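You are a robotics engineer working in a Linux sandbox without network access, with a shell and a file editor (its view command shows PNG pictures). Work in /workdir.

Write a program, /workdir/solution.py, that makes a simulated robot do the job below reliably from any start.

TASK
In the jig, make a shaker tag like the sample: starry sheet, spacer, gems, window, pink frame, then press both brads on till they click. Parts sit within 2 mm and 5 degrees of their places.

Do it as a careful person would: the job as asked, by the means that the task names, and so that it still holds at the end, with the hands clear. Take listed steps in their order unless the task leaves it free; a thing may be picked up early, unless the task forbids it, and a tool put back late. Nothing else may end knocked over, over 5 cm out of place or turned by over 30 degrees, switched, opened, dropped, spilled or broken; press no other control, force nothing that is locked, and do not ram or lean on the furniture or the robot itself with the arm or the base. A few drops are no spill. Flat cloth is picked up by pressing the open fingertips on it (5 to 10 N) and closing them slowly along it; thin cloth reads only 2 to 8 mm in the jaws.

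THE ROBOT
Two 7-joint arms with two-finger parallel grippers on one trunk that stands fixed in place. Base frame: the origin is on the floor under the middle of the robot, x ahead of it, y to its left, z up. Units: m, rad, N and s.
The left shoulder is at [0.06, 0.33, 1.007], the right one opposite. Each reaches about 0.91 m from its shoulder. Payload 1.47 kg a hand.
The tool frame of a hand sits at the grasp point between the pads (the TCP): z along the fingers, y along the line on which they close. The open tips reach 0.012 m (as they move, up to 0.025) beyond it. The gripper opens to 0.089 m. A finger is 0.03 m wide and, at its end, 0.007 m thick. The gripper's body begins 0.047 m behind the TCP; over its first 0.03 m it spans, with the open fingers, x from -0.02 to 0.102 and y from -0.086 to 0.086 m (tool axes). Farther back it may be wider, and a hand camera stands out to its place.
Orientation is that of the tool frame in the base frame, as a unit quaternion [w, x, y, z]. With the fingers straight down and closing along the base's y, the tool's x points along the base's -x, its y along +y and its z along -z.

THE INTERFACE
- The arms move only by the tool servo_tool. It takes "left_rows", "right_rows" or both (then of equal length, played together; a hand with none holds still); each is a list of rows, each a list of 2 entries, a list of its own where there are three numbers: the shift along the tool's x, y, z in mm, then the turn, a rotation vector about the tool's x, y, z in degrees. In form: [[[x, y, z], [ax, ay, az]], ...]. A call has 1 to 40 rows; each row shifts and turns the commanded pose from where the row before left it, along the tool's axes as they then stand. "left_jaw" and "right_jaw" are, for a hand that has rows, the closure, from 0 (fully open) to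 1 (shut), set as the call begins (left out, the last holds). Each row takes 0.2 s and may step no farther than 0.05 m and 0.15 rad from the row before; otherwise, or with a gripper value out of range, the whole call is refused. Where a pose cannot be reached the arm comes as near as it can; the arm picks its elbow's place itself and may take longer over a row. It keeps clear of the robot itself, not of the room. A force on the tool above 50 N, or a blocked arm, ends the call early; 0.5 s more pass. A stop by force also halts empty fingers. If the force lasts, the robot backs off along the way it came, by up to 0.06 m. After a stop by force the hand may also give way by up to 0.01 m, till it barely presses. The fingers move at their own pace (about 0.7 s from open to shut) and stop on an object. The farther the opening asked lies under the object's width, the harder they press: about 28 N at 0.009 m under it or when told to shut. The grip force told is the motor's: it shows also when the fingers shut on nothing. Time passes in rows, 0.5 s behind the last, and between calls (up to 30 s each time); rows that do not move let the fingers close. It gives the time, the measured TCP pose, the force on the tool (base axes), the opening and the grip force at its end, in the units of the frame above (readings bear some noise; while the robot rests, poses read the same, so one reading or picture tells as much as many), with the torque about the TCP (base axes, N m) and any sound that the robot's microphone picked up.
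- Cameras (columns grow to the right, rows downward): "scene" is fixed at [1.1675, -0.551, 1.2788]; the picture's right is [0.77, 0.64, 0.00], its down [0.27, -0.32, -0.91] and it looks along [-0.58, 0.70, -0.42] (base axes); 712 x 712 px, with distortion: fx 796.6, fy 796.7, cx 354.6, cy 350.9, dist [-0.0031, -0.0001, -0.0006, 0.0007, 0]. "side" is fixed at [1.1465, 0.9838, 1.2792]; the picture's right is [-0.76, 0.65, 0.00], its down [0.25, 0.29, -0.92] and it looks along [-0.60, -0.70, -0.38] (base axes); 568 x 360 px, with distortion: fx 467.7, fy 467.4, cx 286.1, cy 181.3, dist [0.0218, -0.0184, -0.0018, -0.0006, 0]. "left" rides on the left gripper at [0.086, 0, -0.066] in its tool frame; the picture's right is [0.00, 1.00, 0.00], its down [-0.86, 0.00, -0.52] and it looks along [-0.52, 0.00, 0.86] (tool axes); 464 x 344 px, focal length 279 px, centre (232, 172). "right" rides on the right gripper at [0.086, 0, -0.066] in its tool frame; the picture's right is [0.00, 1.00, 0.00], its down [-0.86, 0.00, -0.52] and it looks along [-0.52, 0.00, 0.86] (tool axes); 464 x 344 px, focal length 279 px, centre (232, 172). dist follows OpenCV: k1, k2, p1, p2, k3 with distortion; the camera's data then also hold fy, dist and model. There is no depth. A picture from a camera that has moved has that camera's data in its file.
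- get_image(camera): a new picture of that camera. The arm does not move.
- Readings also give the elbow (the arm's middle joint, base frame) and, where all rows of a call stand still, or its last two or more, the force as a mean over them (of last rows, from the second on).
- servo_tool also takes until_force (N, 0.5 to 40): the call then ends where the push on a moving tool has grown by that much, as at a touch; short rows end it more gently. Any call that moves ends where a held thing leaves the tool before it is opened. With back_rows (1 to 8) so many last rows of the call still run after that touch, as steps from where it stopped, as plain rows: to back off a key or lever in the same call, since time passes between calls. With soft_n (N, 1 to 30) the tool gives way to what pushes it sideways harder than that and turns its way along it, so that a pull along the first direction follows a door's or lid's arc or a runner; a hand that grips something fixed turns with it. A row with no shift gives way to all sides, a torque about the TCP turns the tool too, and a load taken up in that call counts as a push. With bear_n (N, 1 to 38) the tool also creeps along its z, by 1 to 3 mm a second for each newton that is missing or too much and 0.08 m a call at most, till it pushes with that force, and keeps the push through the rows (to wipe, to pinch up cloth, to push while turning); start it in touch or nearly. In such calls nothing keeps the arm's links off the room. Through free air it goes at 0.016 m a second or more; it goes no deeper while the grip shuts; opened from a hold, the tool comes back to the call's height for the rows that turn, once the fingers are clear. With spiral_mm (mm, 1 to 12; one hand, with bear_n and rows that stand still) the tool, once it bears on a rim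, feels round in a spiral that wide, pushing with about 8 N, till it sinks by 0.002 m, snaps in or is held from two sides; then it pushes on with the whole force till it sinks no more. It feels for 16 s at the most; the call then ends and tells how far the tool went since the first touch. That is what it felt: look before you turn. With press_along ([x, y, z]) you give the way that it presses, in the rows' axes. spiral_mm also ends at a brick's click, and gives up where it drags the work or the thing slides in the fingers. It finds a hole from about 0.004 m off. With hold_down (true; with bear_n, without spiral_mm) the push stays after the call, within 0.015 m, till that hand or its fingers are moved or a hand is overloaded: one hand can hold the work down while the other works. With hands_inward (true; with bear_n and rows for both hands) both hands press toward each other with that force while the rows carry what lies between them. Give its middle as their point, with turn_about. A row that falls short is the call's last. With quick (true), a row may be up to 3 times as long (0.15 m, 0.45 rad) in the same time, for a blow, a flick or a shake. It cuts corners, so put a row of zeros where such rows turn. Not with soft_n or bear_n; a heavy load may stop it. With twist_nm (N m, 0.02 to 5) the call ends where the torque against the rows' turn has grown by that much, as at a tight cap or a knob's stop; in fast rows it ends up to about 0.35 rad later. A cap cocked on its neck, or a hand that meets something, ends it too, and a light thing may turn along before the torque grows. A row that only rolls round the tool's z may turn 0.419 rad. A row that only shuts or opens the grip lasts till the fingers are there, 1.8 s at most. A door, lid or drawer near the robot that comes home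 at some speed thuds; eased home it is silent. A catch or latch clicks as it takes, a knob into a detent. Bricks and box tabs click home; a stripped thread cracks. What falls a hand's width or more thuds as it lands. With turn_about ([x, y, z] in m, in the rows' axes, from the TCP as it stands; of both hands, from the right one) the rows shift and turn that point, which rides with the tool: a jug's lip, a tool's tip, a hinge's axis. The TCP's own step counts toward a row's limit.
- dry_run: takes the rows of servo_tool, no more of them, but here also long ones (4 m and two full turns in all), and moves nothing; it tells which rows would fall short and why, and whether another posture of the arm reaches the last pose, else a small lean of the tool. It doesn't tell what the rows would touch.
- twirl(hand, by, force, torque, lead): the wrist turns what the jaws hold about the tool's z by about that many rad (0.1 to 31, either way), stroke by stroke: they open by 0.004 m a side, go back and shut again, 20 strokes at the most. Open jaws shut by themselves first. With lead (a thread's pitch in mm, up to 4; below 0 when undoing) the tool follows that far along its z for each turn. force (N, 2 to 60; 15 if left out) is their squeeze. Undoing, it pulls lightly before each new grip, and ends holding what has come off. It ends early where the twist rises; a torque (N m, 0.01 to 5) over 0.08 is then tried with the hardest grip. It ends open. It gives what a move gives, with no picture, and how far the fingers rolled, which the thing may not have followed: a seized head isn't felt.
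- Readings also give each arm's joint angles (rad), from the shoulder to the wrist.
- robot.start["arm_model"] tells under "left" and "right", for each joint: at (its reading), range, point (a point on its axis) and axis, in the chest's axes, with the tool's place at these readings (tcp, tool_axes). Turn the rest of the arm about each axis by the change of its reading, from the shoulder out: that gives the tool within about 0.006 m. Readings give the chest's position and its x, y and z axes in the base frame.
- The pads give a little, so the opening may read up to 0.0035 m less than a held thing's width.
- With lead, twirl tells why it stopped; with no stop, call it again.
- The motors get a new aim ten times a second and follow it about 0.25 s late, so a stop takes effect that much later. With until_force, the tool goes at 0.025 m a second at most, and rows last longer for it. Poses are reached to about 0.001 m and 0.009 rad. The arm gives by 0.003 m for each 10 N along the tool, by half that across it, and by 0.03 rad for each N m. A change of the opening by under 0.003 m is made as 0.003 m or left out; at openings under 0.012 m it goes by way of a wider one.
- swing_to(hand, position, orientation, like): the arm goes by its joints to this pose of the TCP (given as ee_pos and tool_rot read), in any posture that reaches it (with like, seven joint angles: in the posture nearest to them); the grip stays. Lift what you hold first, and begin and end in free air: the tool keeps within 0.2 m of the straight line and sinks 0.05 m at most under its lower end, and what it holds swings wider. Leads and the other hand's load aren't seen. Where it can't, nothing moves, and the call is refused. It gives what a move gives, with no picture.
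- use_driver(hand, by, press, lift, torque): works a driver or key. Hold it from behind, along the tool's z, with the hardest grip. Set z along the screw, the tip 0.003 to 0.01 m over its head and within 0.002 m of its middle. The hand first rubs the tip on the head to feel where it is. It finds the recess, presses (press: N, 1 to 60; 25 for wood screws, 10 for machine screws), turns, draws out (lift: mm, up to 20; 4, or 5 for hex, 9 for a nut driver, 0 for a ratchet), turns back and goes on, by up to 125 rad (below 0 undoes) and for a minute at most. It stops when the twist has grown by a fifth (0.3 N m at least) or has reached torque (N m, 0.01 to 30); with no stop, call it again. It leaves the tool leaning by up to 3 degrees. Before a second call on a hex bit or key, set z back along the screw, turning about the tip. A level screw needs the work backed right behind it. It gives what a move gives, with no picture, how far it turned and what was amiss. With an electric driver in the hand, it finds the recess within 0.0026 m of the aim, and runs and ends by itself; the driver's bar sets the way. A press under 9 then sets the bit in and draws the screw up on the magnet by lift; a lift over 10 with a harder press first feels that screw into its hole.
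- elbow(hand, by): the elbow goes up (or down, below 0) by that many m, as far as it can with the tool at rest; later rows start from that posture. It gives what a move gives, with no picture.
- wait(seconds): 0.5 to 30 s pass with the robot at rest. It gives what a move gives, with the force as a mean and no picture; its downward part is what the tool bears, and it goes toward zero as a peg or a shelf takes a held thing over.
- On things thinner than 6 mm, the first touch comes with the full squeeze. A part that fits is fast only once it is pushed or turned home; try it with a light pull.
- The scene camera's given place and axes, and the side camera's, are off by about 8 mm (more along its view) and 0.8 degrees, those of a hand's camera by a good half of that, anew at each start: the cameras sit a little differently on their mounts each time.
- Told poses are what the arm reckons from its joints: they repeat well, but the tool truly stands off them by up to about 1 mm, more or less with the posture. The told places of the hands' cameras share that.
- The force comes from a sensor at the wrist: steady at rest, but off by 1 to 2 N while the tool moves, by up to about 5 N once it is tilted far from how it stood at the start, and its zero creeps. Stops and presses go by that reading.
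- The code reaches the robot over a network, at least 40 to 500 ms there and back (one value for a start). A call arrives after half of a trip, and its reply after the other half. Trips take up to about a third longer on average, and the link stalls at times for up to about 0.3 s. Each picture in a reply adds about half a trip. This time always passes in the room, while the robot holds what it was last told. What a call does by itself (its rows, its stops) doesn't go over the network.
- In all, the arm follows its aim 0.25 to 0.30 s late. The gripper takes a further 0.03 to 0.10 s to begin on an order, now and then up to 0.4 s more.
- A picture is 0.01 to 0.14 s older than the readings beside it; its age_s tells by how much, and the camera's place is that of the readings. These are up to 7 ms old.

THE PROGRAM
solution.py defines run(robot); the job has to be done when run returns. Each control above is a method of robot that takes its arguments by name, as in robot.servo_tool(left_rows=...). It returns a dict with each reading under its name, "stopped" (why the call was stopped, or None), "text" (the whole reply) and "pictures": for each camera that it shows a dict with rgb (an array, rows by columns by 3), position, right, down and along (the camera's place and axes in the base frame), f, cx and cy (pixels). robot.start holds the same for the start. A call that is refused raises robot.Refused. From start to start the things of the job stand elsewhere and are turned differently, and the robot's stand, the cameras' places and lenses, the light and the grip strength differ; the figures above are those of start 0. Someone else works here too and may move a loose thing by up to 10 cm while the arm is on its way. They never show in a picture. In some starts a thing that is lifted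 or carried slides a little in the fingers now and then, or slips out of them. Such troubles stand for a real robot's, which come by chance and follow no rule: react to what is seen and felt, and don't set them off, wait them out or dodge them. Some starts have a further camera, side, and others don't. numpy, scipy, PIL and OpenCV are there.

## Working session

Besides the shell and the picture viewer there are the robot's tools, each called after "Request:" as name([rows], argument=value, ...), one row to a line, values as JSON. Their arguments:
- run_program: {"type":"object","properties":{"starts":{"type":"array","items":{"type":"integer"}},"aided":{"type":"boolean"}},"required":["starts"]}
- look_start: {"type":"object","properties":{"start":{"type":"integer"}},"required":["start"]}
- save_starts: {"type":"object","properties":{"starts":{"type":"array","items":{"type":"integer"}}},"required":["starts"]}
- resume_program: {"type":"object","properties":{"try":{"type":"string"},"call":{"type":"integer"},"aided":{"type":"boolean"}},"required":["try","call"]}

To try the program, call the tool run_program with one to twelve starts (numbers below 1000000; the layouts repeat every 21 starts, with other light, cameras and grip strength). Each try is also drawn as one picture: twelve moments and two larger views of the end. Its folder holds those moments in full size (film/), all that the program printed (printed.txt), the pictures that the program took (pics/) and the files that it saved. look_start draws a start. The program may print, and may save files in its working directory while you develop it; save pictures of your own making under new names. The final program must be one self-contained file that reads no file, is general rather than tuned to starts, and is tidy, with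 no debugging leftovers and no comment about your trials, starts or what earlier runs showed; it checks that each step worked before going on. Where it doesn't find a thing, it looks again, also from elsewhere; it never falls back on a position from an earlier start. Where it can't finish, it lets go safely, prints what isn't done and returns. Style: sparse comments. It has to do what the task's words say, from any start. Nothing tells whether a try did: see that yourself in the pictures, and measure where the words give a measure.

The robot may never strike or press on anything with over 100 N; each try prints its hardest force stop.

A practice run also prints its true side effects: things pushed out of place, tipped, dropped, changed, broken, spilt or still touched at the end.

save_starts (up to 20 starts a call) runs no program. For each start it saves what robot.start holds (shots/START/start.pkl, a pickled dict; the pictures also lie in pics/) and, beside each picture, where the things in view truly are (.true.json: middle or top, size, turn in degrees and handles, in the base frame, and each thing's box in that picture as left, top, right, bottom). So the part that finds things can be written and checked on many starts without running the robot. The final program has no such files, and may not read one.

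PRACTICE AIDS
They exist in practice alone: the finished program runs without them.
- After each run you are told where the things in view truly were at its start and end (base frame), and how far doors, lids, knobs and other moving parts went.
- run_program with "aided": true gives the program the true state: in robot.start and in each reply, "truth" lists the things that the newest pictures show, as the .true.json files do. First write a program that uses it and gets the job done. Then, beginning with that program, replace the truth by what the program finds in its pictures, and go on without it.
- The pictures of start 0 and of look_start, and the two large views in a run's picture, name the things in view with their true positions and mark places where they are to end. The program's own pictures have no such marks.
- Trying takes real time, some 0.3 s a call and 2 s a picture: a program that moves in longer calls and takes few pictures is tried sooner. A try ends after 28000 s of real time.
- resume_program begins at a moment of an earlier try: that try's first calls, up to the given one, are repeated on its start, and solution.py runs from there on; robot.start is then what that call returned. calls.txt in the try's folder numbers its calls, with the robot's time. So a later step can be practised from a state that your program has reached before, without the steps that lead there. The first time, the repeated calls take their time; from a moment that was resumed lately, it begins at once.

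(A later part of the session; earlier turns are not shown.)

```bash
cd /workdir; python3 -c "
import cv2,numpy as np
im=cv2.imread('shots/23/pics/000_scene.png')
cv2.imwrite('view/a.png',cv2.resize(im[90:490,150:700],None,fx=3,fy=3,interpolation=cv2.INTER_CUBIC))
"; cat shots/1/pics/000_scene.true.json; echo; cat shots/3/pics/000_left.true.json
```

```text
{"time_s": 0.0, "things": [{"name": "starry sheet", "centre": [0.61, -0.192, 0.773], "size": [0.056, 0.15, 0.002], "yaw": -86.0, "tilt": 0, "foot_top_z": [0.772, 0.774], "box": [165, 328, 268, 367]}, {"name": "thick spacer", "centre": [0.641, 0.343, 0.778], "size": [0.056, 0.15, 0.012], "yaw": -90.0, "tilt": 0, "foot_top_z": [0.772, 0.784], "box": [337, 514, 494, 615]}, {"name": "clear window", "centre": [0.605, -0.102, 0.773], "size": [0.056, 0.15, 0.002], "yaw": -86.0, "tilt": 0, "foot_top_z": [0.772, 0.774], "box": [192, 348, 300, 392]}, {"name": "front frame", "centre": [0.641, 0.253, 0.773], "size": [0.056, 0.15, 0.003], "yaw": -90.0, "tilt": 0, "foot_top_z": [0.772, 0.775], "box": [290, 476, 435, 555]}, {"name": "red gem", "centre": [0.585, 0.18, 0.768], "size": [0.02, 0.02, 0.011], "yaw": -90.0, "tilt": 0, "foot_top_z": [0.763, 0.774], "box": [357, 460, 375, 475]}, {"name": "gold gem", "centre": [0.695, 0.179, 0.768], "size": [0.02, 0.02, 0.011], "yaw": -90.0, "tilt": 0, "foot_top_z": [0.763, 0.774], "box": [271, 493, 290, 509]}, {"name": "green gem", "centre": [0.64, 0.18, 0.768], "size": [0.02, 0.02, 0.011], "yaw": -90.0, "tilt": 0, "foot_top_z": [0.763, 0.774], "box": [316, 476, 334, 492]}, {"name": "brass brad", "centre": [0.585, -0.266, 0.769], "size": [0.015, 0.015, 0.012], "yaw": -86.0, "tilt": 0, "foot_top_z": [0.763, 0.774], "box": [206, 325, 216, 335]}, {"name": "brass brad", "centre": [0.645, -0.262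, 0.769], "size": [0.015, 0.015, 0.012], "yaw": -86.0, "tilt": 0, "foot_top_z": [0.763, 0.774], "box": [171, 334, 182, 344]}, {"name": "brad tray", "centre": [0.609, -0.177, 0.765], "size": [0.24, 0.19, 0.013], "yaw": -86.0, "tilt": 0, "foot_top_z": [0.759, 0.772], "box": [130, 315, 315, 412]}, {"name": "tag back", "centre": [0.651, 0.07, 0.78], "size": [0.056, 0.172, 0.031], "yaw": -90.0, "tilt": 0, "foot_top_z": [0.765, 0.795], "box": [206, 403, 343, 467]}, {"name": "tag jig", "centre": [0.645, 0.07, 0.764], "size": [0.11, 0.2, 0.01], "yaw": -90.0, "tilt": 0, "foot_top_z": [0.759, 0.768], "box": [181, 398, 368, 495]}, {"name": "gem tray", "centre": [0.641, 0.268, 0.765], "size": [0.24, 0.19, 0.013], "yaw": -90.0, "tilt": 0, "foot_top_z": [0.759, 0.772], "box": [237, 447, 516, 652]}]}
{"time_s": 0.0, "things": [{"name": "starry sheet", "centre": [0.653, -0.184, 0.773], "size": [0.056, 0.15, 0.002], "yaw": -79.0, "tilt": 0, "foot_top_z": [0.772, 0.774], "box": [0, 186, 42, 249]}, {"name": "thick spacer", "centre": [0.618, 0.376, 0.778], "size": [0.056, 0.15, 0.012], "yaw": -73.0, "tilt": 0, "foot_top_z": [0.772, 0.784], "box": [303, 160, 349, 239]}, {"name": "clear window", "centre": [0.636, -0.096, 0.773], "size": [0.056, 0.15, 0.002], "yaw": -79.0, "tilt": 0, "foot_top_z": [0.772, 0.774], "box": [15, 172, 83, 243]}, {"name": "front frame", "centre": [0.644, 0.29, 0.773], "size": [0.056, 0.15, 0.003], "yaw": -73.0, "tilt": 0, "foot_top_z": [0.772, 0.775], "box": [249, 175, 298, 245]}, {"name": "red gem", "centre": [0.613, 0.204, 0.768], "size": [0.02, 0.02, 0.011], "yaw": -73.0, "tilt": 0, "foot_top_z": [0.763, 0.774], "box": [221, 192, 232, 203]}, {"name": "gold gem", "centre": [0.718, 0.236, 0.768], "size": [0.02, 0.02, 0.011], "yaw": -73.0, "tilt": 0, "foot_top_z": [0.763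, 0.774], "box": [239, 237, 249, 247]}, {"name": "green gem", "centre": [0.666, 0.22, 0.768], "size": [0.02, 0.02, 0.011], "yaw": -73.0, "tilt": 0, "foot_top_z": [0.763, 0.774], "box": [230, 216, 241, 226]}, {"name": "brass brad", "centre": [0.638, -0.261, 0.769], "size": [0.015, 0.015, 0.012], "yaw": -79.0, "tilt": 0, "foot_top_z": [0.763, 0.774]}, {"name": "brass brad", "centre": [0.697, -0.25, 0.769], "size": [0.015, 0.015, 0.012], "yaw": -79.0, "tilt": 0, "foot_top_z": [0.763, 0.774]}, {"name": "gem tray", "centre": [0.64, 0.304, 0.765], "size": [0.24, 0.19, 0.013], "yaw": -73.0, "tilt": 0, "foot_top_z": [0.759, 0.772], "box": [202, 144, 355, 258]}, {"name": "brad tray", "centre": [0.65, -0.169, 0.765], "size": [0.24, 0.19, 0.013], "yaw": -79.0, "tilt": 0, "foot_top_z": [0.759, 0.772], "box": [0, 156, 92, 258]}, {"name": "tag back", "centre": [0.701, 0.07, 0.78], "size": [0.056, 0.172, 0.031], "yaw": -90.0, "tilt": 0, "foot_top_z": [0.765, 0.795], "box": [132, 199, 174, 266]}]}
```

View /workdir/view/a.png

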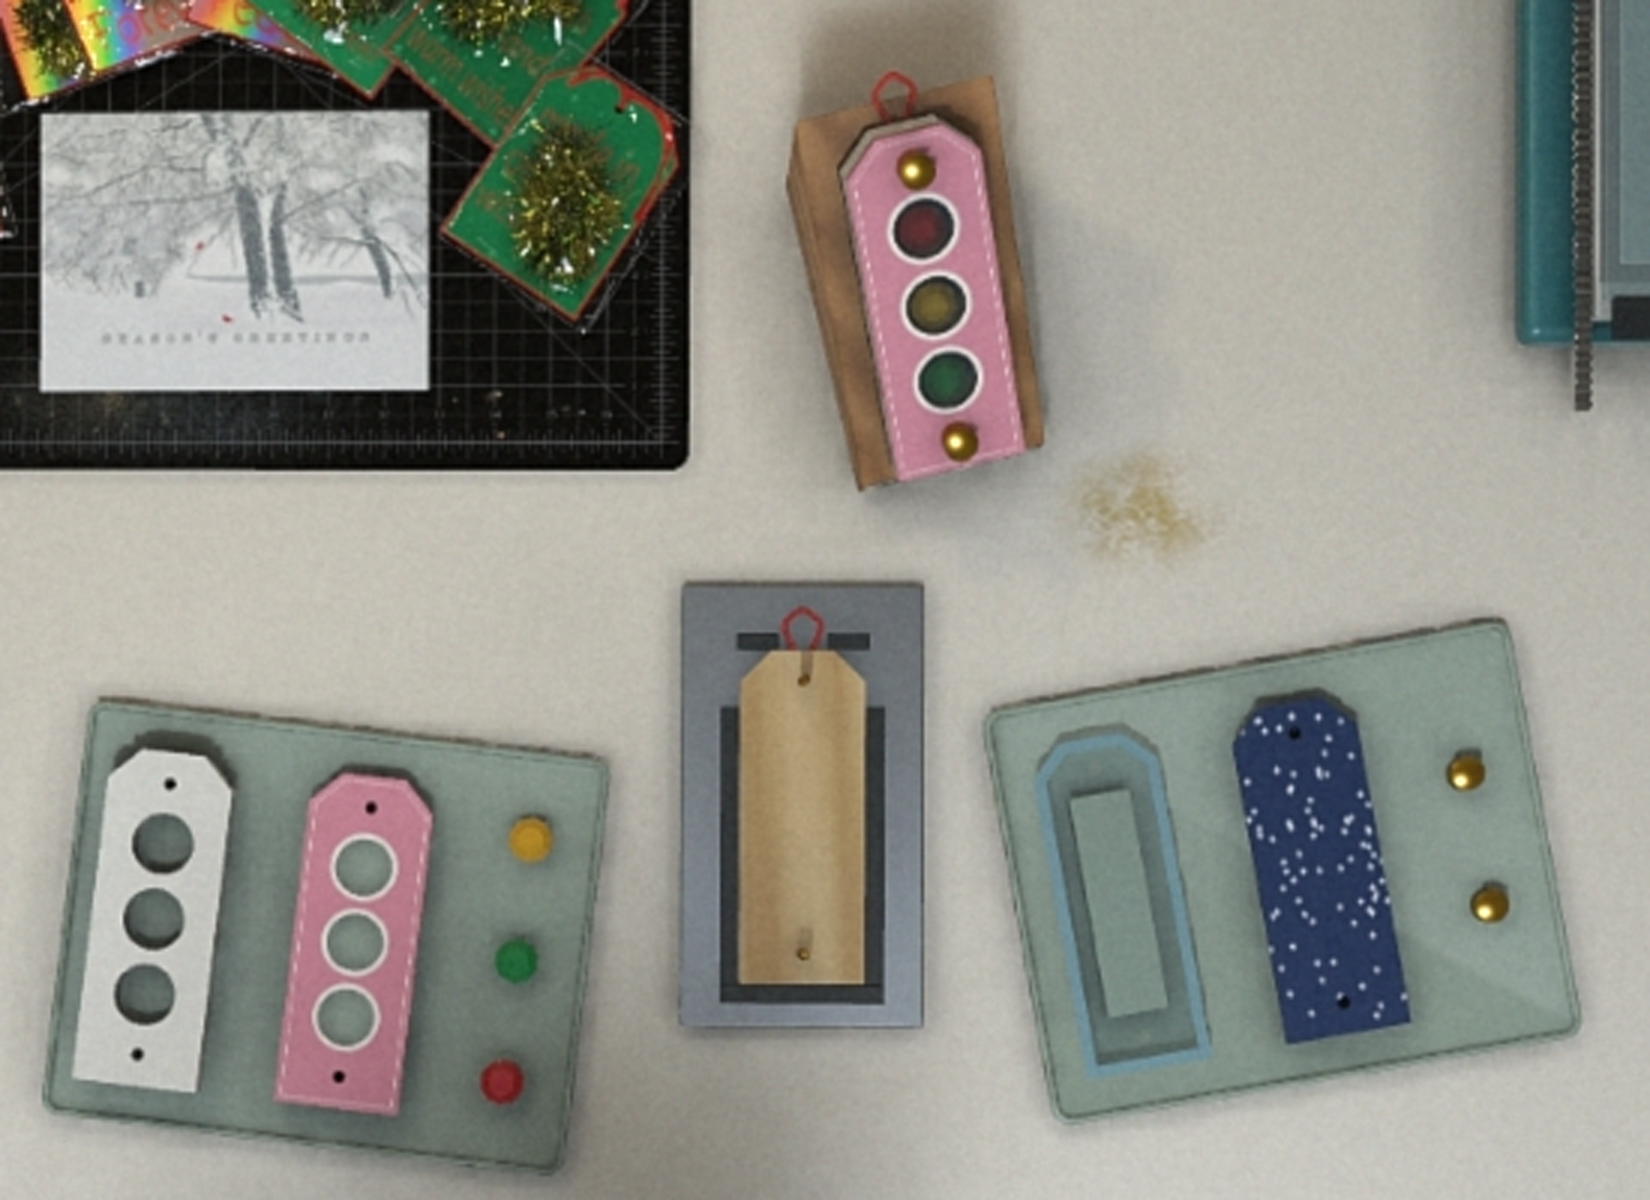

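View /workdir/runs/003_start23/pics/000_scene.png

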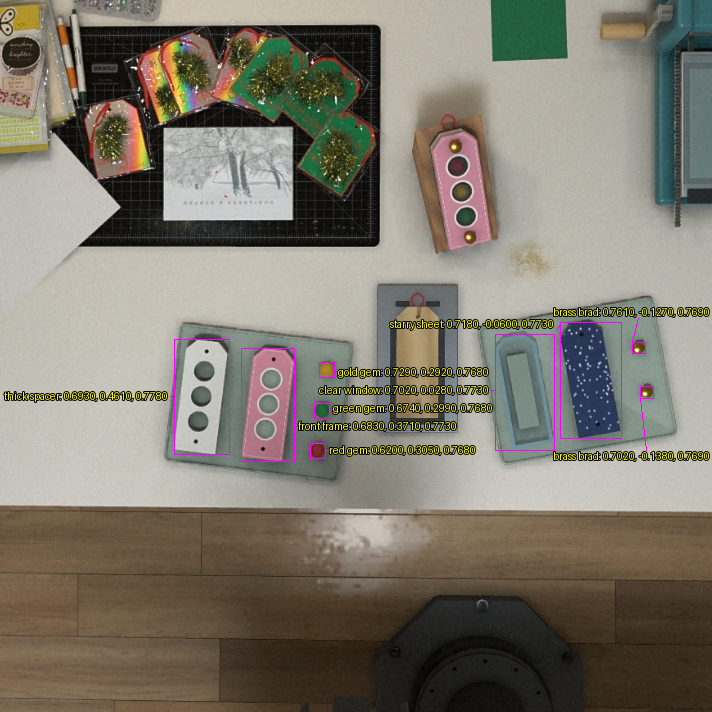

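```bash
cd /workdir; cat > dev/base.py <<'EOF'
import numpy as np, pickle, time
from scipy.spatial.transform import Rotation as Rot

def down(yaw=0.0, pitch=0.0, roll=0.0):
    return (Rot.from_euler('z', yaw) * Rot.from_euler('y', np.pi + pitch) * Rot.from_euler('x', roll)).as_matrix()

class Arm:
    def __init__(s, robot, side):
        s.robot, s.side = robot, side
        s.read(robot.start)
    def read(s, r):
        s.r = r
        s.p = np.array(r[s.side + '_ee_pos'], float)
        w, x, y, z = r[s.side + '_tool_rot']
        s.R = Rot.from_quat([x, y, z, w]).as_matrix()
        s.F = np.array(r[s.side + '_contact_force'])
        s.opening = r[s.side + '_opening']
        return r
    def rows(s, p, R, step=0.03, turn=0.12):
        rv = Rot.from_matrix(s.R.T @ R).as_rotvec()
        n = int(max(1, np.ceil(np.linalg.norm(p - s.p) / step), np.ceil(np.linalg.norm(rv) / turn)))
        out, Rc = [], s.R
        for i in range(n):
            out.append([(Rc.T @ (p - s.p) / n * 1000).tolist(), np.degrees(rv / n).tolist()])
            Rc = Rc @ Rot.from_rotvec(rv / n).as_matrix()
        return out
    def servo(s, rows, jaw=None, **kw):
        kw[s.side + '_rows'] = rows
        if jaw is not None: kw[s.side + '_jaw'] = jaw
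        return s.read(s.robot.servo_tool(**kw))
    def move(s, p, R=None, jaw=None, step=0.03, **kw):
        p = np.array(p, float); R = s.R if R is None else R
        t = time.time()
        r = s.servo(s.rows(p, R, step), jaw, **kw)
        print('move', s.side, p.round(4), 'err', ((s.p - p) * 1000).round(2), np.degrees(Rot.from_matrix(s.R @ R.T).as_rotvec()).round(2), 'F', s.F, 'open', s.opening, r['stopped'], list(r.get('pictures', {})), 't', r['time_s'], round(time.time() - t, 2))
        return r
    def snap(s, name, cam=None):
        r = s.read(s.robot.get_image(camera=cam or s.side))
        pic = dict(r['pictures'][cam or s.side]); pic.update(p=s.p, R=s.R, opening=s.opening, truth=r.get('truth'))
        pickle.dump(pic, open(name + '.pkl', 'wb'))
        return pic
EOF
cat dev/base.py - > solution.py <<'EOF'

def run(robot):
    print(robot.start.get('truth'))
    print([m for m in dir(robot) if not m.startswith('_')])
    R = Arm(robot, 'right'); L = Arm(robot, 'left')
    r = R.move([0.6, -0.15, 0.95], down())
    print({k: v for k, v in r.items() if k not in ('pictures','truth')})
    R.snap('r0')
    r = R.move([0.62, -0.19, 0.85], down()); R.snap('r1')
    r = R.move([0.62, -0.10, 0.82], down()); R.snap('r2')
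    r = R.move([0.60, -0.265, 0.80], down()); R.snap('r3')
    r = R.move([0.60, -0.265, 0.85], down())
    L.move([0.55, 0.4, 1.0], down())
    r = R.move([0.66, 0.07, 0.85], down()); R.snap('r4')
    r = R.move([0.66, 0.07, 0.815], down(), jaw=0.5); R.snap('r5')
    r = R.move([0.66, 0.07, 0.815], down(), jaw=1); R.snap('r6')
    r = R.move([0.66, 0.07, 0.85], down(np.pi/2), jaw=0); R.snap('r7')
    r = R.move([0.6, -0.2, 0.95], down())
    L.move([0.65, 0.25, 0.85], down()); L.snap('l0')
    L.move([0.65, 0.34, 0.82], down()); L.snap('l1')
    L.move([0.65, 0.253, 0.81], down()); L.snap('l2')
    L.move([0.62, 0.18, 0.80], down()); L.snap('l3')
    L.move([0.62, 0.18, 0.95], down())
    L.move([0.80, 0.03, 0.95], down()); L.snap('l4')
    L.snap('s0', 'scene')
EOF
```

```text
(no output)
```

Request:
run_program(starts=[1], aided=true)

```text
start 1: the program crashed; ended at 3 s after 2 calls; force stops 0; side effects: none; picture: runs/004_start1/film.png
truly, at the start (base frame, m): starry sheet middle [0.61, -0.192, 0.773], turned -86.0 degrees; thick spacer middle [0.641, 0.343, 0.778], turned -90.0 degrees; clear window middle [0.605, -0.102, 0.773], turned -86.0 degrees; front frame middle [0.641, 0.253, 0.773], turned -90.0 degrees; red gem middle [0.585, 0.18, 0.768], turned -90.0 degrees; gold gem middle [0.695, 0.179, 0.768], turned -90.0 degrees; green gem middle [0.64, 0.18, 0.768], turned -90.0 degrees; brass brad middle [0.585, -0.266, 0.769], turned -86.0 degrees; brass brad middle [0.645, -0.262, 0.769], turned -86.0 degrees; brad tray middle [0.609, -0.177, 0.765], turned -86.0 degrees; tag back middle [0.651, 0.07, 0.78], turned -90.0 degrees; tag jig middle [0.645, 0.07, 0.764], turned -90.0 degrees; gem tray middle [0.641, 0.268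, 0.765], turned -90.0 degrees
truly, at the end (base frame, m): starry sheet middle [0.61, -0.192, 0.773], turned -86.0 degrees; thick spacer middle [0.641, 0.343, 0.778], turned -90.0 degrees; clear window middle [0.605, -0.102, 0.773], turned -86.0 degrees; front frame middle [0.641, 0.253, 0.773], turned -90.0 degrees; red gem middle [0.585, 0.18, 0.768], turned -90.0 degrees; gold gem middle [0.695, 0.179, 0.768], turned -90.0 degrees; green gem middle [0.64, 0.18, 0.768], turned -90.0 degrees; brass brad middle [0.585, -0.266, 0.769], turned -86.0 degrees; brass brad middle [0.645, -0.262, 0.769], turned -86.0 degrees; brad tray middle [0.609, -0.177, 0.765], turned -86.0 degrees; tag back middle [0.651, 0.07, 0.78], turned -90.0 degrees; tag jig middle [0.645, 0.07, 0.764], turned -90.0 degrees; sample tag middle [0.858, 0.017, 0.825], turned -63.0 degrees; press cover plate middle [0.953, -0.339, 0.801], turned to 0.0 degrees (shut 0.0, open 108.0); press bed middle [0.955, -0.338, 0.794], slid to 0.0 (shut 0.0, open 0.25); gem tray middle [0.641, 0.268, 0.765], turned -90.0 degrees
truly, parts that move: press cover plate turns from 0 (shut) to 108 (open) degrees: 0 at the start, 0 to 0 on the way, 0 at the end; press bed slides from 0 (shut) to 250 (open) mm: 0 at the start, 0 to 0 on the way, 0 at the end
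8, 0.765], 'size': [0.24, 0.19, 0.013], 'yaw': -90.0, 'tilt': 0, 'foot_top_z': [0.759, 0.772]}]
['Refused', 'start']
move right [ 0.6  -0.15  0.95] err [0.2 0.1 0.8] [0.11 0.23 0.  ] F [-0.1  0.1  0.3] open 0.0887 None [] t 2.6 1.58
{'stopped': None, 'text': "time_s: 2.6\nleft_ee_pos: [0.3721, 0.123, 1.085]\nleft_tool_rot: [0.0, 0.0, 1.0, 0.0]\nleft_contact_force: [-0.3, -0.4, 0.0]\nleft_torque: [0.06, -0.04, 0.0]\nleft_opening: 0.0887\nleft_grip_force: 0.1\nleft_joint angles: [1.063, -0.382, -0.382, 2.051, -0.14, 1.449, -2.419]\nleft_elbow: [0.0461, 0.3961, 1.2969]\nright_ee_pos: [0.6002, -0.1499, 0.9508]\nright_tool_rot: [-0.002, 0.0, 1.0, 0.001]\nright_contact_force: [-0.1, 0.1, 0.3]\nright_torque: [-0.01, -0.01, 0.0]\nright_opening: 0.0887\nright_grip_force: 0.1\nright_joint angles: [2.627, -0.6, -2.053, 1.609, -0.548, 1.274, -2.473]\nright_elbow: [0.2448, -0.381, 1.2351]\nright joints allow a turn about the tool's z of: [5.76, -0.873]\nchest position: [0.0001, 0.0, 1.0069]\nchest axes: [[1.0, 0.0001, 0.0], [-0.0001, 1.0, -0.0001], [0.0, 0.0001, 1.0]]", 'time_s': 2.6, 'left_ee_pos': [0.3721, 0.123, 1.085], 'left_tool_rot': [0.0, 0.0, 1.0, 0.0], 'left_contact_force': [-0.3, -0.4, 0.0], 'left_torque': [0.06, -0.04, 0.0], 'left_opening': 0.0887, 'left_grip_force': 0.1, 'left_joint angles': [1.063, -0.382, -0.382, 2.051, -0.14, 1.449, -2.419], 'left_elbow': [0.0461, 0.3961, 1.2969], 'right_ee_pos': [0.6002, -0.1499, 0.9508], 'right_tool_rot': [-0.002, 0.0, 1.0, 0.001], 'right_contact_force': [-0.1, 0.1, 0.3], 'right_torque': [-0.01, -0.01, 0.0], 'right_opening': 0.0887, 'right_grip_force': 0.1, 'right_joint angles': [2.627, -0.6, -2.053, 1.609, -0.548, 1.274, -2.473], 'right_elbow': [0.2448, -0.381, 1.2351], "right joints allow a turn about the tool's z of": [5.76, -0.873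], 'chest position': [0.0001, 0.0, 1.0069], 'chest axes': [[1.0, 0.0001, 0.0], [-0.0001, 1.0, -0.0001], [0.0, 0.0001, 1.0]]}
Traceback (most recent call last):
  File "solution.py", line 49, in run
    R.snap('r0')
    ~~~~~~^^^^^^
  File "solution.py", line 38, in snap
    r = s.read(s.robot.get_image(camera=cam or s.side))
  File "solution.py", line 13, in read
    s.p = np.array(r[s.side + '_ee_pos'], float)
                   ~^^^^^^^^^^^^^^^^^^^^
KeyError: 'right_ee_pos'
```

Request:
run_program(starts=[1], aided=true)

```text
start 1: the program ran to its end; ended at 47 s after 32 calls; force stops 0; side effects: none; picture: runs/005_start1/film.png
truly, at the start (base frame, m): starry sheet middle [0.61, -0.192, 0.773], turned -86.0 degrees; thick spacer middle [0.641, 0.343, 0.778], turned -90.0 degrees; clear window middle [0.605, -0.102, 0.773], turned -86.0 degrees; front frame middle [0.641, 0.253, 0.773], turned -90.0 degrees; red gem middle [0.585, 0.18, 0.768], turned -90.0 degrees; gold gem middle [0.695, 0.179, 0.768], turned -90.0 degrees; green gem middle [0.64, 0.18, 0.768], turned -90.0 degrees; brass brad middle [0.585, -0.266, 0.769], turned -86.0 degrees; brass brad middle [0.645, -0.262, 0.769], turned -86.0 degrees; brad tray middle [0.609, -0.177, 0.765], turned -86.0 degrees; tag back middle [0.651, 0.07, 0.78], turned -90.0 degrees; tag jig middle [0.645, 0.07, 0.764], turned -90.0 degrees; gem tray middle [0.641, 0.268, 0.765], turned -90.0 degrees
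truly, at the end (base frame, m): starry sheet middle [0.61, -0.192, 0.773], turned -86.0 degrees; thick spacer middle [0.641, 0.343, 0.778], turned -90.0 degrees; clear window middle [0.605, -0.102, 0.773], turned -86.0 degrees; front frame middle [0.641, 0.253, 0.773], turned -90.0 degrees; red gem middle [0.585, 0.18, 0.768], turned -90.0 degrees; gold gem middle [0.695, 0.179, 0.768], turned -90.0 degrees; green gem middle [0.64, 0.18, 0.768], turned -90.0 degrees; brass brad middle [0.585, -0.266, 0.769], turned -86.0 degrees; brass brad middle [0.645, -0.262, 0.769], turned -86.0 degrees; brad tray middle [0.609, -0.177, 0.765], turned -86.0 degrees; tag back middle [0.651, 0.07, 0.78], turned -90.0 degrees; tag jig middle [0.645, 0.07, 0.764], turned -90.0 degrees; sample tag middle [0.858, 0.017, 0.825], turned -63.0 degrees; gem tray middle [0.641, 0.268, 0.765], turned -90.0 degrees; gift tag middle [0.926, 0.173, 0.769], turned -124.0 degrees; cover of the winter card middle [0.898, 0.33, 0.763], turned to -0.0 degrees (shut 0.0, open 170.0)
truly, parts that move: press cover plate turns from 0 (shut) to 108 (open) degrees: 0 at the start, 0 to 0 on the way, 0 at the end; press bed slides from 0 (shut) to 250 (open) mm: 0 at the start, 0 to 0 on the way, 0 at the end; cover of the winter card turns from 0 (shut) to 170 (open) degrees: -0 at the start, -0 to -0 on the way, -0 at the end
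['Refused', 'start']
move right [ 0.6  -0.15  0.95] err [0.2 0.1 0.8] [0.11 0.23 0.  ] F [-0.1  0.1  0.3] open 0.0887 None [] t 2.6 1.49
taken
move right [ 0.62 -0.19  0.85] err [ 0.3 -0.6 -0.1] [-0.11 -0.23  0.23] F [0.2 0.1 0.4] open 0.0887 None [] t 5.2 1.13
move right [ 0.62 -0.1   0.82] err [ 0.7 -0.6  0.3] [-0.11 -0.11 -0.23] F [ 0.1 -0.1  0.5] open 0.0887 None [] t 7.5 1.12
move right [ 0.6   -0.265  0.8  ] err [-0.3  1.9 -1.6] [ 0.    0.   -0.11] F [-0.1  0.3 -0.5] open 0.0887 None [] t 10.8 1.82
move right [ 0.6   -0.265  0.85 ] err [ 0.6 -1.2  0.3] [-0.11 -0.11 -0.23] F [-0.2 -0.3 -0.2] open 0.0887 None [] t 12.5 0.84
move left [0.55 0.4  1.  ] err [-1.  -1.  -0.7] [-0.   -0.11  0.11] F [-0.1 -0.3  0.1] open 0.0887 None [] t 16.5 2.35
move right [0.66 0.07 0.85] err [-13.4 -68.4   2.4] [0.23 0.34 0.23] F [-0.3  0.   0. ] open 0.0887 None [] t 20.3 2.57
move right [0.66  0.07  0.815] err [-13.6 -66.9  35.9] [0.23 0.46 0.23] F [-0.3  0.2  0.2] open 0.0448 None [] t 22.3 0.98
move right [0.66  0.07  0.815] err [-13.7 -65.9  35.6] [0.34 0.46 0.23] F [-0.2  0.   0.1] open 0.0 None [] t 24.4 1.06
move right [0.66 0.07 0.85] err [-13.3 -65.5   0.8] [  0.36   0.54 -88.28] F [-0.1  0.2 -0.1] open 0.0884 None [] t 26.5 1.02
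move right [ 0.6  -0.2   0.95] err [-0.2  1.1 -1.2] [-0.23 -0.11 -0.  ] F [-0.2  0.   0.1] open 0.0884 None [] t 30.3 1.84
move left [0.65 0.25 0.85] err [0.6 2.3 1.1] [-0.   -0.11  0.11] F [0.  0.2 0.5] open 0.0887 None [] t 33.6 2.11
move left [0.65 0.34 0.82] err [-0.8 -1.2 -2.4] [ 0.    0.11 -0.34] F [ 0.2 -0.4  0.1] open 0.0887 None [] t 36.6 1.64
move left [0.65  0.253 0.81 ] err [ 0.7 -0.6  0.7] [-0.11  0.11  0.11] F [-0.1 -0.4  0. ] open 0.0887 None [] t 38.8 1.01
move left [0.62 0.18 0.8 ] err [0.5 0.3 0. ] [-0.11  0.    0.11] F [-0.1 -0.3  0.1] open 0.0887 None [] t 40.9 1.03
move left [0.62 0.18 0.95] err [-0.3 -0.3  0. ] [-0.23  0.    0.23] F [ 0.1 -0.2  0.1] open 0.0887 None [] t 43.6 1.35
move left [0.8  0.03 0.95] err [-95.7  77.2  -0.8] [ 0.34  0.11 -0.23] F [ 0.1 -0.3  0. ] open 0.0887 None [] t 45.5 1.46
```

```bash
cd /workdir; ls runs/005_start1; python3 -c "
import cv2,numpy as np,pickle
ims=[]
for n in ['r1','r2','r3','r4','r5','r6','l0','l1','l2','l3','l4','r0']:
    p=pickle.load(open(f'runs/005_start1/{n}.pkl','rb'))
    im=p['rgb'][:,:,::-1].copy(); cv2.putText(im,n,(5,25),0,1,(0,255,255),2); ims.append(im)
cv2.imwrite('view/a.png',np.vstack([np.hstack(ims[r*4:r*4+4]) for r in range(3)]))
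"
```

```text
calls.txt
film
film.png
l0.pkl
l1.pkl
l2.pkl
l3.pkl
l4.pkl
pics
printed.txt
r0.pkl
r1.pkl
r2.pkl
r3.pkl
r4.pkl
r5.pkl
r6.pkl
r7.pkl
s0.pkl
solution.py
```

View /workdir/view/a.png

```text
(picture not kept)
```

```bash
cd /workdir; cat dev/base.py - > solution.py <<'EOF'

def run(robot):
    f = open('log.txt', 'w')
    R = Arm(robot, 'right'); L = Arm(robot, 'left')
    L.move([0.45, 0.45, 1.0], down())
    R.move([0.6, -0.15, 0.9], down())
    for name, p, rot in [('a', [0.66, 0.07, 0.85], down()), ('b', [0.70, 0.07, 0.79], down(0, -0.35)), ('c', [0.70, 0.07, 0.79], down(3.1, 0.35)), ('d', [0.756, 0.17, 0.79], down(3.1, 0.7))]:
        r = robot.dry_run(right_rows=R.rows(np.array(p), rot, step=0.01 if name == 'a' else 0.03))
        print(name, {k: v for k, v in r.items() if k != 'pictures'}, file=f)
    r = R.move([0.66, 0.07, 0.85], down(), step=0.008)
    print(r['text'], file=f)
    r = R.move([0.6, -0.15, 0.9], down())
    print(r['text'], file=f)
    r = R.move([0.6, -0.15, 0.9], down(-3.1))
    print(r['text'], file=f)
    r = R.move([0.6, -0.15, 0.9], down(-3.1))
    print(r['text'], file=f)
    r = R.move([0.65, 0.07, 0.85], down(np.pi, 0.5))
    print(r['text'], file=f)
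    R.snap('r0')
    r = R.move([0.75, 0.07, 0.85], down(np.pi, 0.5), step=0.005)
    print(r['text'], file=f)
    R.snap('r1')
EOF
```

```text
(no output)
```

Request:
run_program(starts=[1])

```text
start 1: the program ran to its end; ended at 30 s after 14 calls; force stops 0; side effects: none; picture: runs/006_start1/film.png
truly, at the start (base frame, m): starry sheet middle [0.61, -0.192, 0.773], turned -86.0 degrees; thick spacer middle [0.641, 0.343, 0.778], turned -90.0 degrees; clear window middle [0.605, -0.102, 0.773], turned -86.0 degrees; front frame middle [0.641, 0.253, 0.773], turned -90.0 degrees; red gem middle [0.585, 0.18, 0.768], turned -90.0 degrees; gold gem middle [0.695, 0.179, 0.768], turned -90.0 degrees; green gem middle [0.64, 0.18, 0.768], turned -90.0 degrees; brass brad middle [0.585, -0.266, 0.769], turned -86.0 degrees; brass brad middle [0.645, -0.262, 0.769], turned -86.0 degrees; brad tray middle [0.609, -0.177, 0.765], turned -86.0 degrees; tag back middle [0.651, 0.07, 0.78], turned -90.0 degrees; tag jig middle [0.645, 0.07, 0.764], turned -90.0 degrees; gem tray middle [0.641, 0.268, 0.765], turned -90.0 degrees
truly, at the end (base frame, m): starry sheet middle [0.61, -0.192, 0.773], turned -86.0 degrees; thick spacer middle [0.641, 0.343, 0.778], turned -90.0 degrees; clear window middle [0.605, -0.102, 0.773], turned -86.0 degrees; front frame middle [0.641, 0.253, 0.773], turned -90.0 degrees; red gem middle [0.585, 0.18, 0.768], turned -90.0 degrees; gold gem middle [0.695, 0.179, 0.768], turned -90.0 degrees; green gem middle [0.64, 0.18, 0.768], turned -90.0 degrees; brass brad middle [0.585, -0.266, 0.769], turned -86.0 degrees; brass brad middle [0.645, -0.262, 0.769], turned -86.0 degrees; tag back middle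 [0.651, 0.07, 0.78], turned -90.0 degrees; tag jig middle [0.645, 0.07, 0.764], turned -90.0 degrees; sample tag middle [0.858, 0.017, 0.825], turned -63.0 degrees; gem tray middle [0.641, 0.268, 0.765], turned -90.0 degrees; brad tray middle [0.609, -0.177, 0.765], turned -86.0 degrees; gift tag middle [0.926, 0.173, 0.769], turned -124.0 degrees; cover of the winter card middle [0.898, 0.33, 0.763], turned to -0.0 degrees (shut 0.0, open 170.0)
truly, parts that move: press cover plate turns from 0 (shut) to 108 (open) degrees: 0 at the start, 0 to 0 on the way, 0 at the end; press bed slides from 0 (shut) to 250 (open) mm: 0 at the start, 0 to 0 on the way, 0 at the end; cover of the winter card turns from 0 (shut) to 170 (open) degrees: -0 at the start, -0 to -0 on the way, -0 at the end
move left [0.45 0.45 1.  ] err [-0.3  0.9 -1.2] [-0.11  0.11 -0.  ] F [ 0.1 -0.4 -0.2] open 0.0887 None [] t 3.1 1.76
move right [ 0.6  -0.15  0.9 ] err [-0.6  0.1  0.4] [-0.    0.11  0.11] F [-0.7  0.1  0.1] open 0.0887 None [] t 6.0 1.62
move right [0.66 0.07 0.85] err [-17.3 -65.1  14.5] [0.23 0.   0.  ] F [ 0.   0.6 -0.1] open 0.0887 None [] t 12.8 3.06
move right [ 0.6  -0.15  0.9 ] err [-0.2  0.9  0.2] [-0.23 -0.11 -0.11] F [-0.2  0.   0.2] open 0.0887 None [] t 15.6 1.67
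move right [ 0.6  -0.15  0.9 ] err [ 0.1 -0.3 -0.2] [-0.12  0.34 -0.32] F [-0.2  0.3 -0.1] open 0.0887 None [] t 22.4 3.34
move right [ 0.6  -0.15  0.9 ] err [-0.4  0.5  0.8] [0.34 0.01 0.25] F [ 0.   0.1 -0.1] open 0.0887 None [] t 23.5 0.76
move right [0.65 0.07 0.85] err [ 2.1 -1.8 -0.8] [-0.11 -0.06 -0.03] F [ 0.2 -0.2 -0.1] open 0.0887 None [] t 26.1 1.3
move right [0.75 0.07 0.85] err [-71.1  -0.5  -0.6] [-0.   -0.06  0.  ] F [ 0.   0.  -0.1] open 0.0887 None [] t 28.9 1.22
```

```bash
cd /workdir; cat $(ls -d runs/* | tail -1)/log.txt | grep -v '^left_\|^chest'
```

```text
a {'stopped': None, 'text': 'right hand would fall short: row 18, 19, 20, 21, 22, 23, 24 (row 18: joint 1 at its end (1 is at the shoulder); short by 0.011 m and 0.0 rad; no clear posture reaches the last pose from here; it does with the tool turned by [0.192, -0.192, 0.0] rad about the base axes)', 'right hand would fall short': 'row 18, 19, 20, 21, 22, 23, 24 (row 18: joint 1 at its end (1 is at the shoulder); short by 0.011 m and 0.0 rad; no clear posture reaches the last pose from here; it does with the tool turned by [0.192, -0.192, 0.0] rad about the base axes)'}
b {'stopped': None, 'text': 'right hand would fall short: row 8, 9 (row 8: joint 1 at its end (1 is at the shoulder); short by 0.011 m and 0.017 rad; another posture of the arm reaches the last pose)', 'right hand would fall short': 'row 8, 9 (row 8: joint 1 at its end (1 is at the shoulder); short by 0.011 m and 0.017 rad; another posture of the arm reaches the last pose)'}
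c {'stopped': None, 'text': 'right hand would fall short: row 9, 10, 11, 12, 13, 14, 15, 16, 17, 18, 19, 20, 21, 22, 23, 24, 25, 26 (row 9: joint 7 at its end (1 is at the shoulder); short by 0.008 m and 0.087 rad; another posture of the arm reaches the last pose)', 'right hand would fall short': 'row 9, 10, 11, 12, 13, 14, 15, 16, 17, 18, 19, 20, 21, 22, 23, 24, 25, 26 (row 9: joint 7 at its end (1 is at the shoulder); short by 0.008 m and 0.087 rad; another posture of the arm reaches the last pose)'}
d {'stopped': None, 'text': 'right hand would fall short: row 9, 10, 11, 12, 13, 14, 15, 16, 17, 18, 19, 20, 21, 22, 23, 24, 25, 26 (row 9: joint 1, 7 at its end (1 is at the shoulder); short by 0.007 m and 0.052 rad; no clear posture reaches the last pose from here)', 'right hand would fall short': 'row 9, 10, 11, 12, 13, 14, 15, 16, 17, 18, 19, 20, 21, 22, 23, 24, 25, 26 (row 9: joint 1, 7 at its end (1 is at the shoulder); short by 0.007 m and 0.052 rad; no clear posture reaches the last pose from here)'}
time_s: 12.8
right_ee_pos: [0.6427, 0.0049, 0.8645]
right_tool_rot: [0.0, 0.0, 1.0, 0.002]
right_contact_force: [0.0, 0.6, -0.1]
right_torque: [-0.06, 0.03, 0.0]
right_opening: 0.0887
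right_grip_force: 0.1
right_joint angles: [3.06, -1.384, -1.55, 1.063, -1.415, 1.676, -2.15]
right_elbow: [0.351, -0.301, 1.0622]
right hand out of reach, approached as far as the arm can: row 22 (row 22: joint 1 at its end (1 is at the shoulder); short by 0.006 m and 0.0 rad)
right joints allow a turn about the tool's z of: [5.061, -0.873]
time_s: 15.6
right_ee_pos: [0.5998, -0.1491, 0.9002]
right_tool_rot: [0.001, 0.001, 1.0, -0.002]
right_contact_force: [-0.2, 0.0, 0.2]
right_torque: [-0.01, -0.04, 0.01]
right_opening: 0.0887
right_grip_force: 0.1
right_joint angles: [2.498, -1.34, -1.415, 1.623, -1.333, 1.712, -2.126]
right_elbow: [0.3181, -0.4589, 1.0818]
right joints allow a turn about the tool's z of: [5.585, -0.873]
time_s: 22.4
right_ee_pos: [0.6001, -0.1503, 0.8998]
right_tool_rot: [0.001, 1.0, 0.018, -0.003]
right_contact_force: [-0.2, 0.3, -0.1]
right_torque: [-0.05, -0.03, 0.0]
right_opening: 0.0887
right_grip_force: 0.1
right_joint angles: [2.478, -1.129, -1.597, 1.635, -1.127, 1.525, 0.918]
right_elbow: [0.3021, -0.452, 1.131]
right joints allow a turn about the tool's z of: [2.443, -4.014]
time_s: 23.5
right_ee_pos: [0.5996, -0.1495, 0.9008]
right_tool_rot: [-0.003, 1.0, 0.023, 0.0]
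right_contact_force: [0.0, 0.1, -0.1]
right_torque: [-0.02, -0.01, 0.0]
right_opening: 0.0887
right_grip_force: 0.1
right_joint angles: [2.471, -1.129, -1.592, 1.642, -1.129, 1.518, 0.911]
right_elbow: [0.3009, -0.4541, 1.131]
right joints allow a turn about the tool's z of: [2.443, -4.014]
time_s: 26.1
right_ee_pos: [0.6521, 0.0682, 0.8492]
right_tool_rot: [0.001, 0.969, 0.0, 0.248]
right_contact_force: [0.2, -0.2, -0.1]
right_torque: [-0.01, 0.0, 0.0]
right_opening: 0.0887
right_grip_force: 0.2
right_joint angles: [3.056, -1.18, -1.881, 1.428, -1.634, 1.211, 1.379]
right_elbow: [0.34, -0.3039, 1.104]
right joints allow a turn about the tool's z of: [1.571, -4.363]
time_s: 28.9
right_ee_pos: [0.6789, 0.0695, 0.8494]
right_tool_rot: [0.0, 0.969, 0.0, 0.248]
right_contact_force: [0.0, 0.0, -0.1]
right_torque: [-0.03, -0.02, 0.0]
right_opening: 0.0887
right_grip_force: 0.1
right_joint angles: [3.063, -1.475, -1.559, 1.312, -1.957, 1.445, 1.258]
right_elbow: [0.3551, -0.3001, 1.036]
right hand out of reach, approached as far as the arm can: row 7 (row 7: joint 1 at its end (1 is at the shoulder); short by 0.004 m and 0.0 rad)
right joints allow a turn about the tool's z of: [1.745, -4.189]
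```

```bash
cd /workdir; cat > dev/base.py <<'EOF'
import numpy as np, pickle, time
from scipy.spatial.transform import Rotation as Rot
LOG = open('log.txt', 'w')
def log(*a):
    print(*a, file=LOG, flush=True)

def att(yaw=0.0, pitch=0.0, roll=0.0):
    """camera on the far side; pitch leans the fingers outward"""
    return (Rot.from_euler('z', yaw) * Rot.from_euler('y', -pitch) * Rot.from_euler('x', np.pi + roll)).as_matrix()

class Arm:
    def __init__(s, robot, side):
        s.robot, s.side = robot, side
        s.sg = 1 if side == 'left' else -1
        s.read(robot.start)
    def read(s, r):
        s.r = r
        s.p = np.array(r[s.side + '_ee_pos'], float)
        w, x, y, z = r[s.side + '_tool_rot']
        s.R = Rot.from_quat([x, y, z, w]).as_matrix()
        s.F = np.array(r[s.side + '_contact_force'])
        s.opening = r[s.side + '_opening']
        s.q = r[s.side + '_joint angles']
        return r
    def rows(s, p, R, step=0.03, turn=0.12):
        rv = Rot.from_matrix(s.R.T @ R).as_rotvec()
        n = int(max(1, np.ceil(np.linalg.norm(p - s.p) / step), np.ceil(np.linalg.norm(rv) / turn)))
        out, Rc = [], s.R
        for i in range(n):
            out.append([(Rc.T @ (p - s.p) / n * 1000).tolist(), np.degrees(rv / n).tolist()])
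            Rc = Rc @ Rot.from_rotvec(rv / n).as_matrix()
        return out
    def servo(s, rows, jaw=None, **kw):
        kw[s.side + '_rows'] = rows
        if jaw is not None: kw[s.side + '_jaw'] = jaw
        return s.read(s.robot.servo_tool(**kw))
    def note(s, what, p, R):
        r = s.r
        extra = [l for l in r['text'].split('\n') if not l.startswith(('left_', 'right_', 'chest', 'time_s')) and 'joints allow' not in l]
        log(what, s.side[0], (p*1000).round(1), 'err', ((s.p - p) * 1000).round(1), np.degrees(Rot.from_matrix(s.R @ R.T).as_rotvec()).round(1), 'F', s.F, 'o', s.opening, r[s.side+'_grip_force'], r['stopped'] or '', 't', r['time_s'], *extra)
    def move(s, p, R=None, jaw=None, step=0.03, rest=0, **kw):
        p = np.array(p, float); R = s.R if R is None else R
        r = s.servo(s.rows(p, R, step) + [[[0,0,0],[0,0,0]]] * rest, jaw, **kw)
        s.note('move', p, R)
        return r
    def swing(s, p, R):
        p = np.array(p, float)
        az = np.arctan2(p[1] - 0.33 * s.sg, p[0] - 0.06)
        x, y, z, w = Rot.from_matrix(R).as_quat()
        s.read(s.robot.swing_to(hand=s.side, position=p.tolist(), orientation=[w, x, y, z], like=[-s.sg * az, 0.3, 0, 1.5, 0, 0.8, 0]))
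        s.note('swing', p, R); log('   q', s.q)
    def snap(s, name, cam=None):
        r = s.robot.get_image(camera=cam or s.side)
        pic = dict(r['pictures'][cam or s.side]); pic.update(p=s.p, R=s.R, opening=s.opening, truth=r.get('truth'), side=s.side)
        pickle.dump(pic, open(name + '.pkl', 'wb'))
        return pic
EOF
cat dev/base.py - > solution.py <<'EOF'

def run(robot):
    R = Arm(robot, 'right'); L = Arm(robot, 'left')
    D = np.radians
    L.swing([0.6, 0.45, 1.0], att(0, D(30)))
    R.swing([0.6, -0.2, 0.95], att(0, D(30)))
    Z = [[[0,0,0],[0,0,0]]]
    p0 = np.array([0.62, 0.0, 0.86])
    R.move(p0, att(0, D(30))); log('   q', R.q)
    for i in range(3):
        R.read(robot.wait(seconds=0.5)); R.note('wait', p0, att(0, D(30)))
    for i in range(3):
        R.servo(Z); R.note('zero', p0, att(0, D(30)))
    for i in range(4):
        R.move(p0, att(0, D(30)))
    for i in range(6):
        R.servo([[[0,0.3,0],[0,0,0]]]); R.note('y.3', p0, att(0, D(30)))
    for i in range(6):
        R.servo([[[0,-0.3,0],[0,0,0]]]); R.note('y-.3', p0, att(0, D(30)))
    for i in range(3):
        R.servo([[[0,10,0],[0,0,0]]]+Z); R.note('y10', p0, att(0, D(30)))
    for i in range(3):
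        R.servo([[[0,-10,0],[0,0,0]]]+Z); R.note('y-10', p0, att(0, D(30)))
    # touch the bare table
    for pitch, jaw in [(30, 1.0), (30, 0.37), (15, 0.37), (0, 0.37), (0, 1.0), (45, 1.0)]:
        R.move([0.64, -0.36, 0.86], att(0, D(pitch)), jaw=jaw)
        R.move([0.64, -0.36, 0.80], att(0, D(pitch)))
        log('pitch', pitch)
        R.move([0.64, -0.36, 0.77], att(0, D(pitch)), step=0.001, until_force=3)
        R.read(robot.wait(seconds=0.5)); R.note('wait', np.array([0.64, -0.36, 0.759]), att(0, D(pitch)))
    R.move([0.64, -0.36, 0.86], att(0, D(30)), jaw=0)
    R.move([0.55, -0.4, 0.98], att(0, D(30)), jaw=0); log('   q', R.q)
    k = 0
    for c in [(0.641, 0.253), (0.641, 0.343), (0.645, 0.07), (0.61, -0.102), (0.61, -0.192)]:
        for yaw, pitch, h in [(0, 30, 0.17), (-80, 30, 0.13), (0, 5, 0.14), (50, 45, 0.16)]:
            if c[1] < 0 and yaw > 0: yaw = -40
            Rm = att(D(yaw), D(pitch))
            look = Rm @ np.array([-0.515, 0, 0.857])
            p = np.array([c[0], c[1], 0.775]) - look * h - Rm @ np.array([0.086, 0, -0.066])
            p[2] = max(p[2], 0.835)
            L.move(p, Rm, rest=2); L.snap(f'l{k}'); k += 1
EOF
```

```text
(no output)
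```

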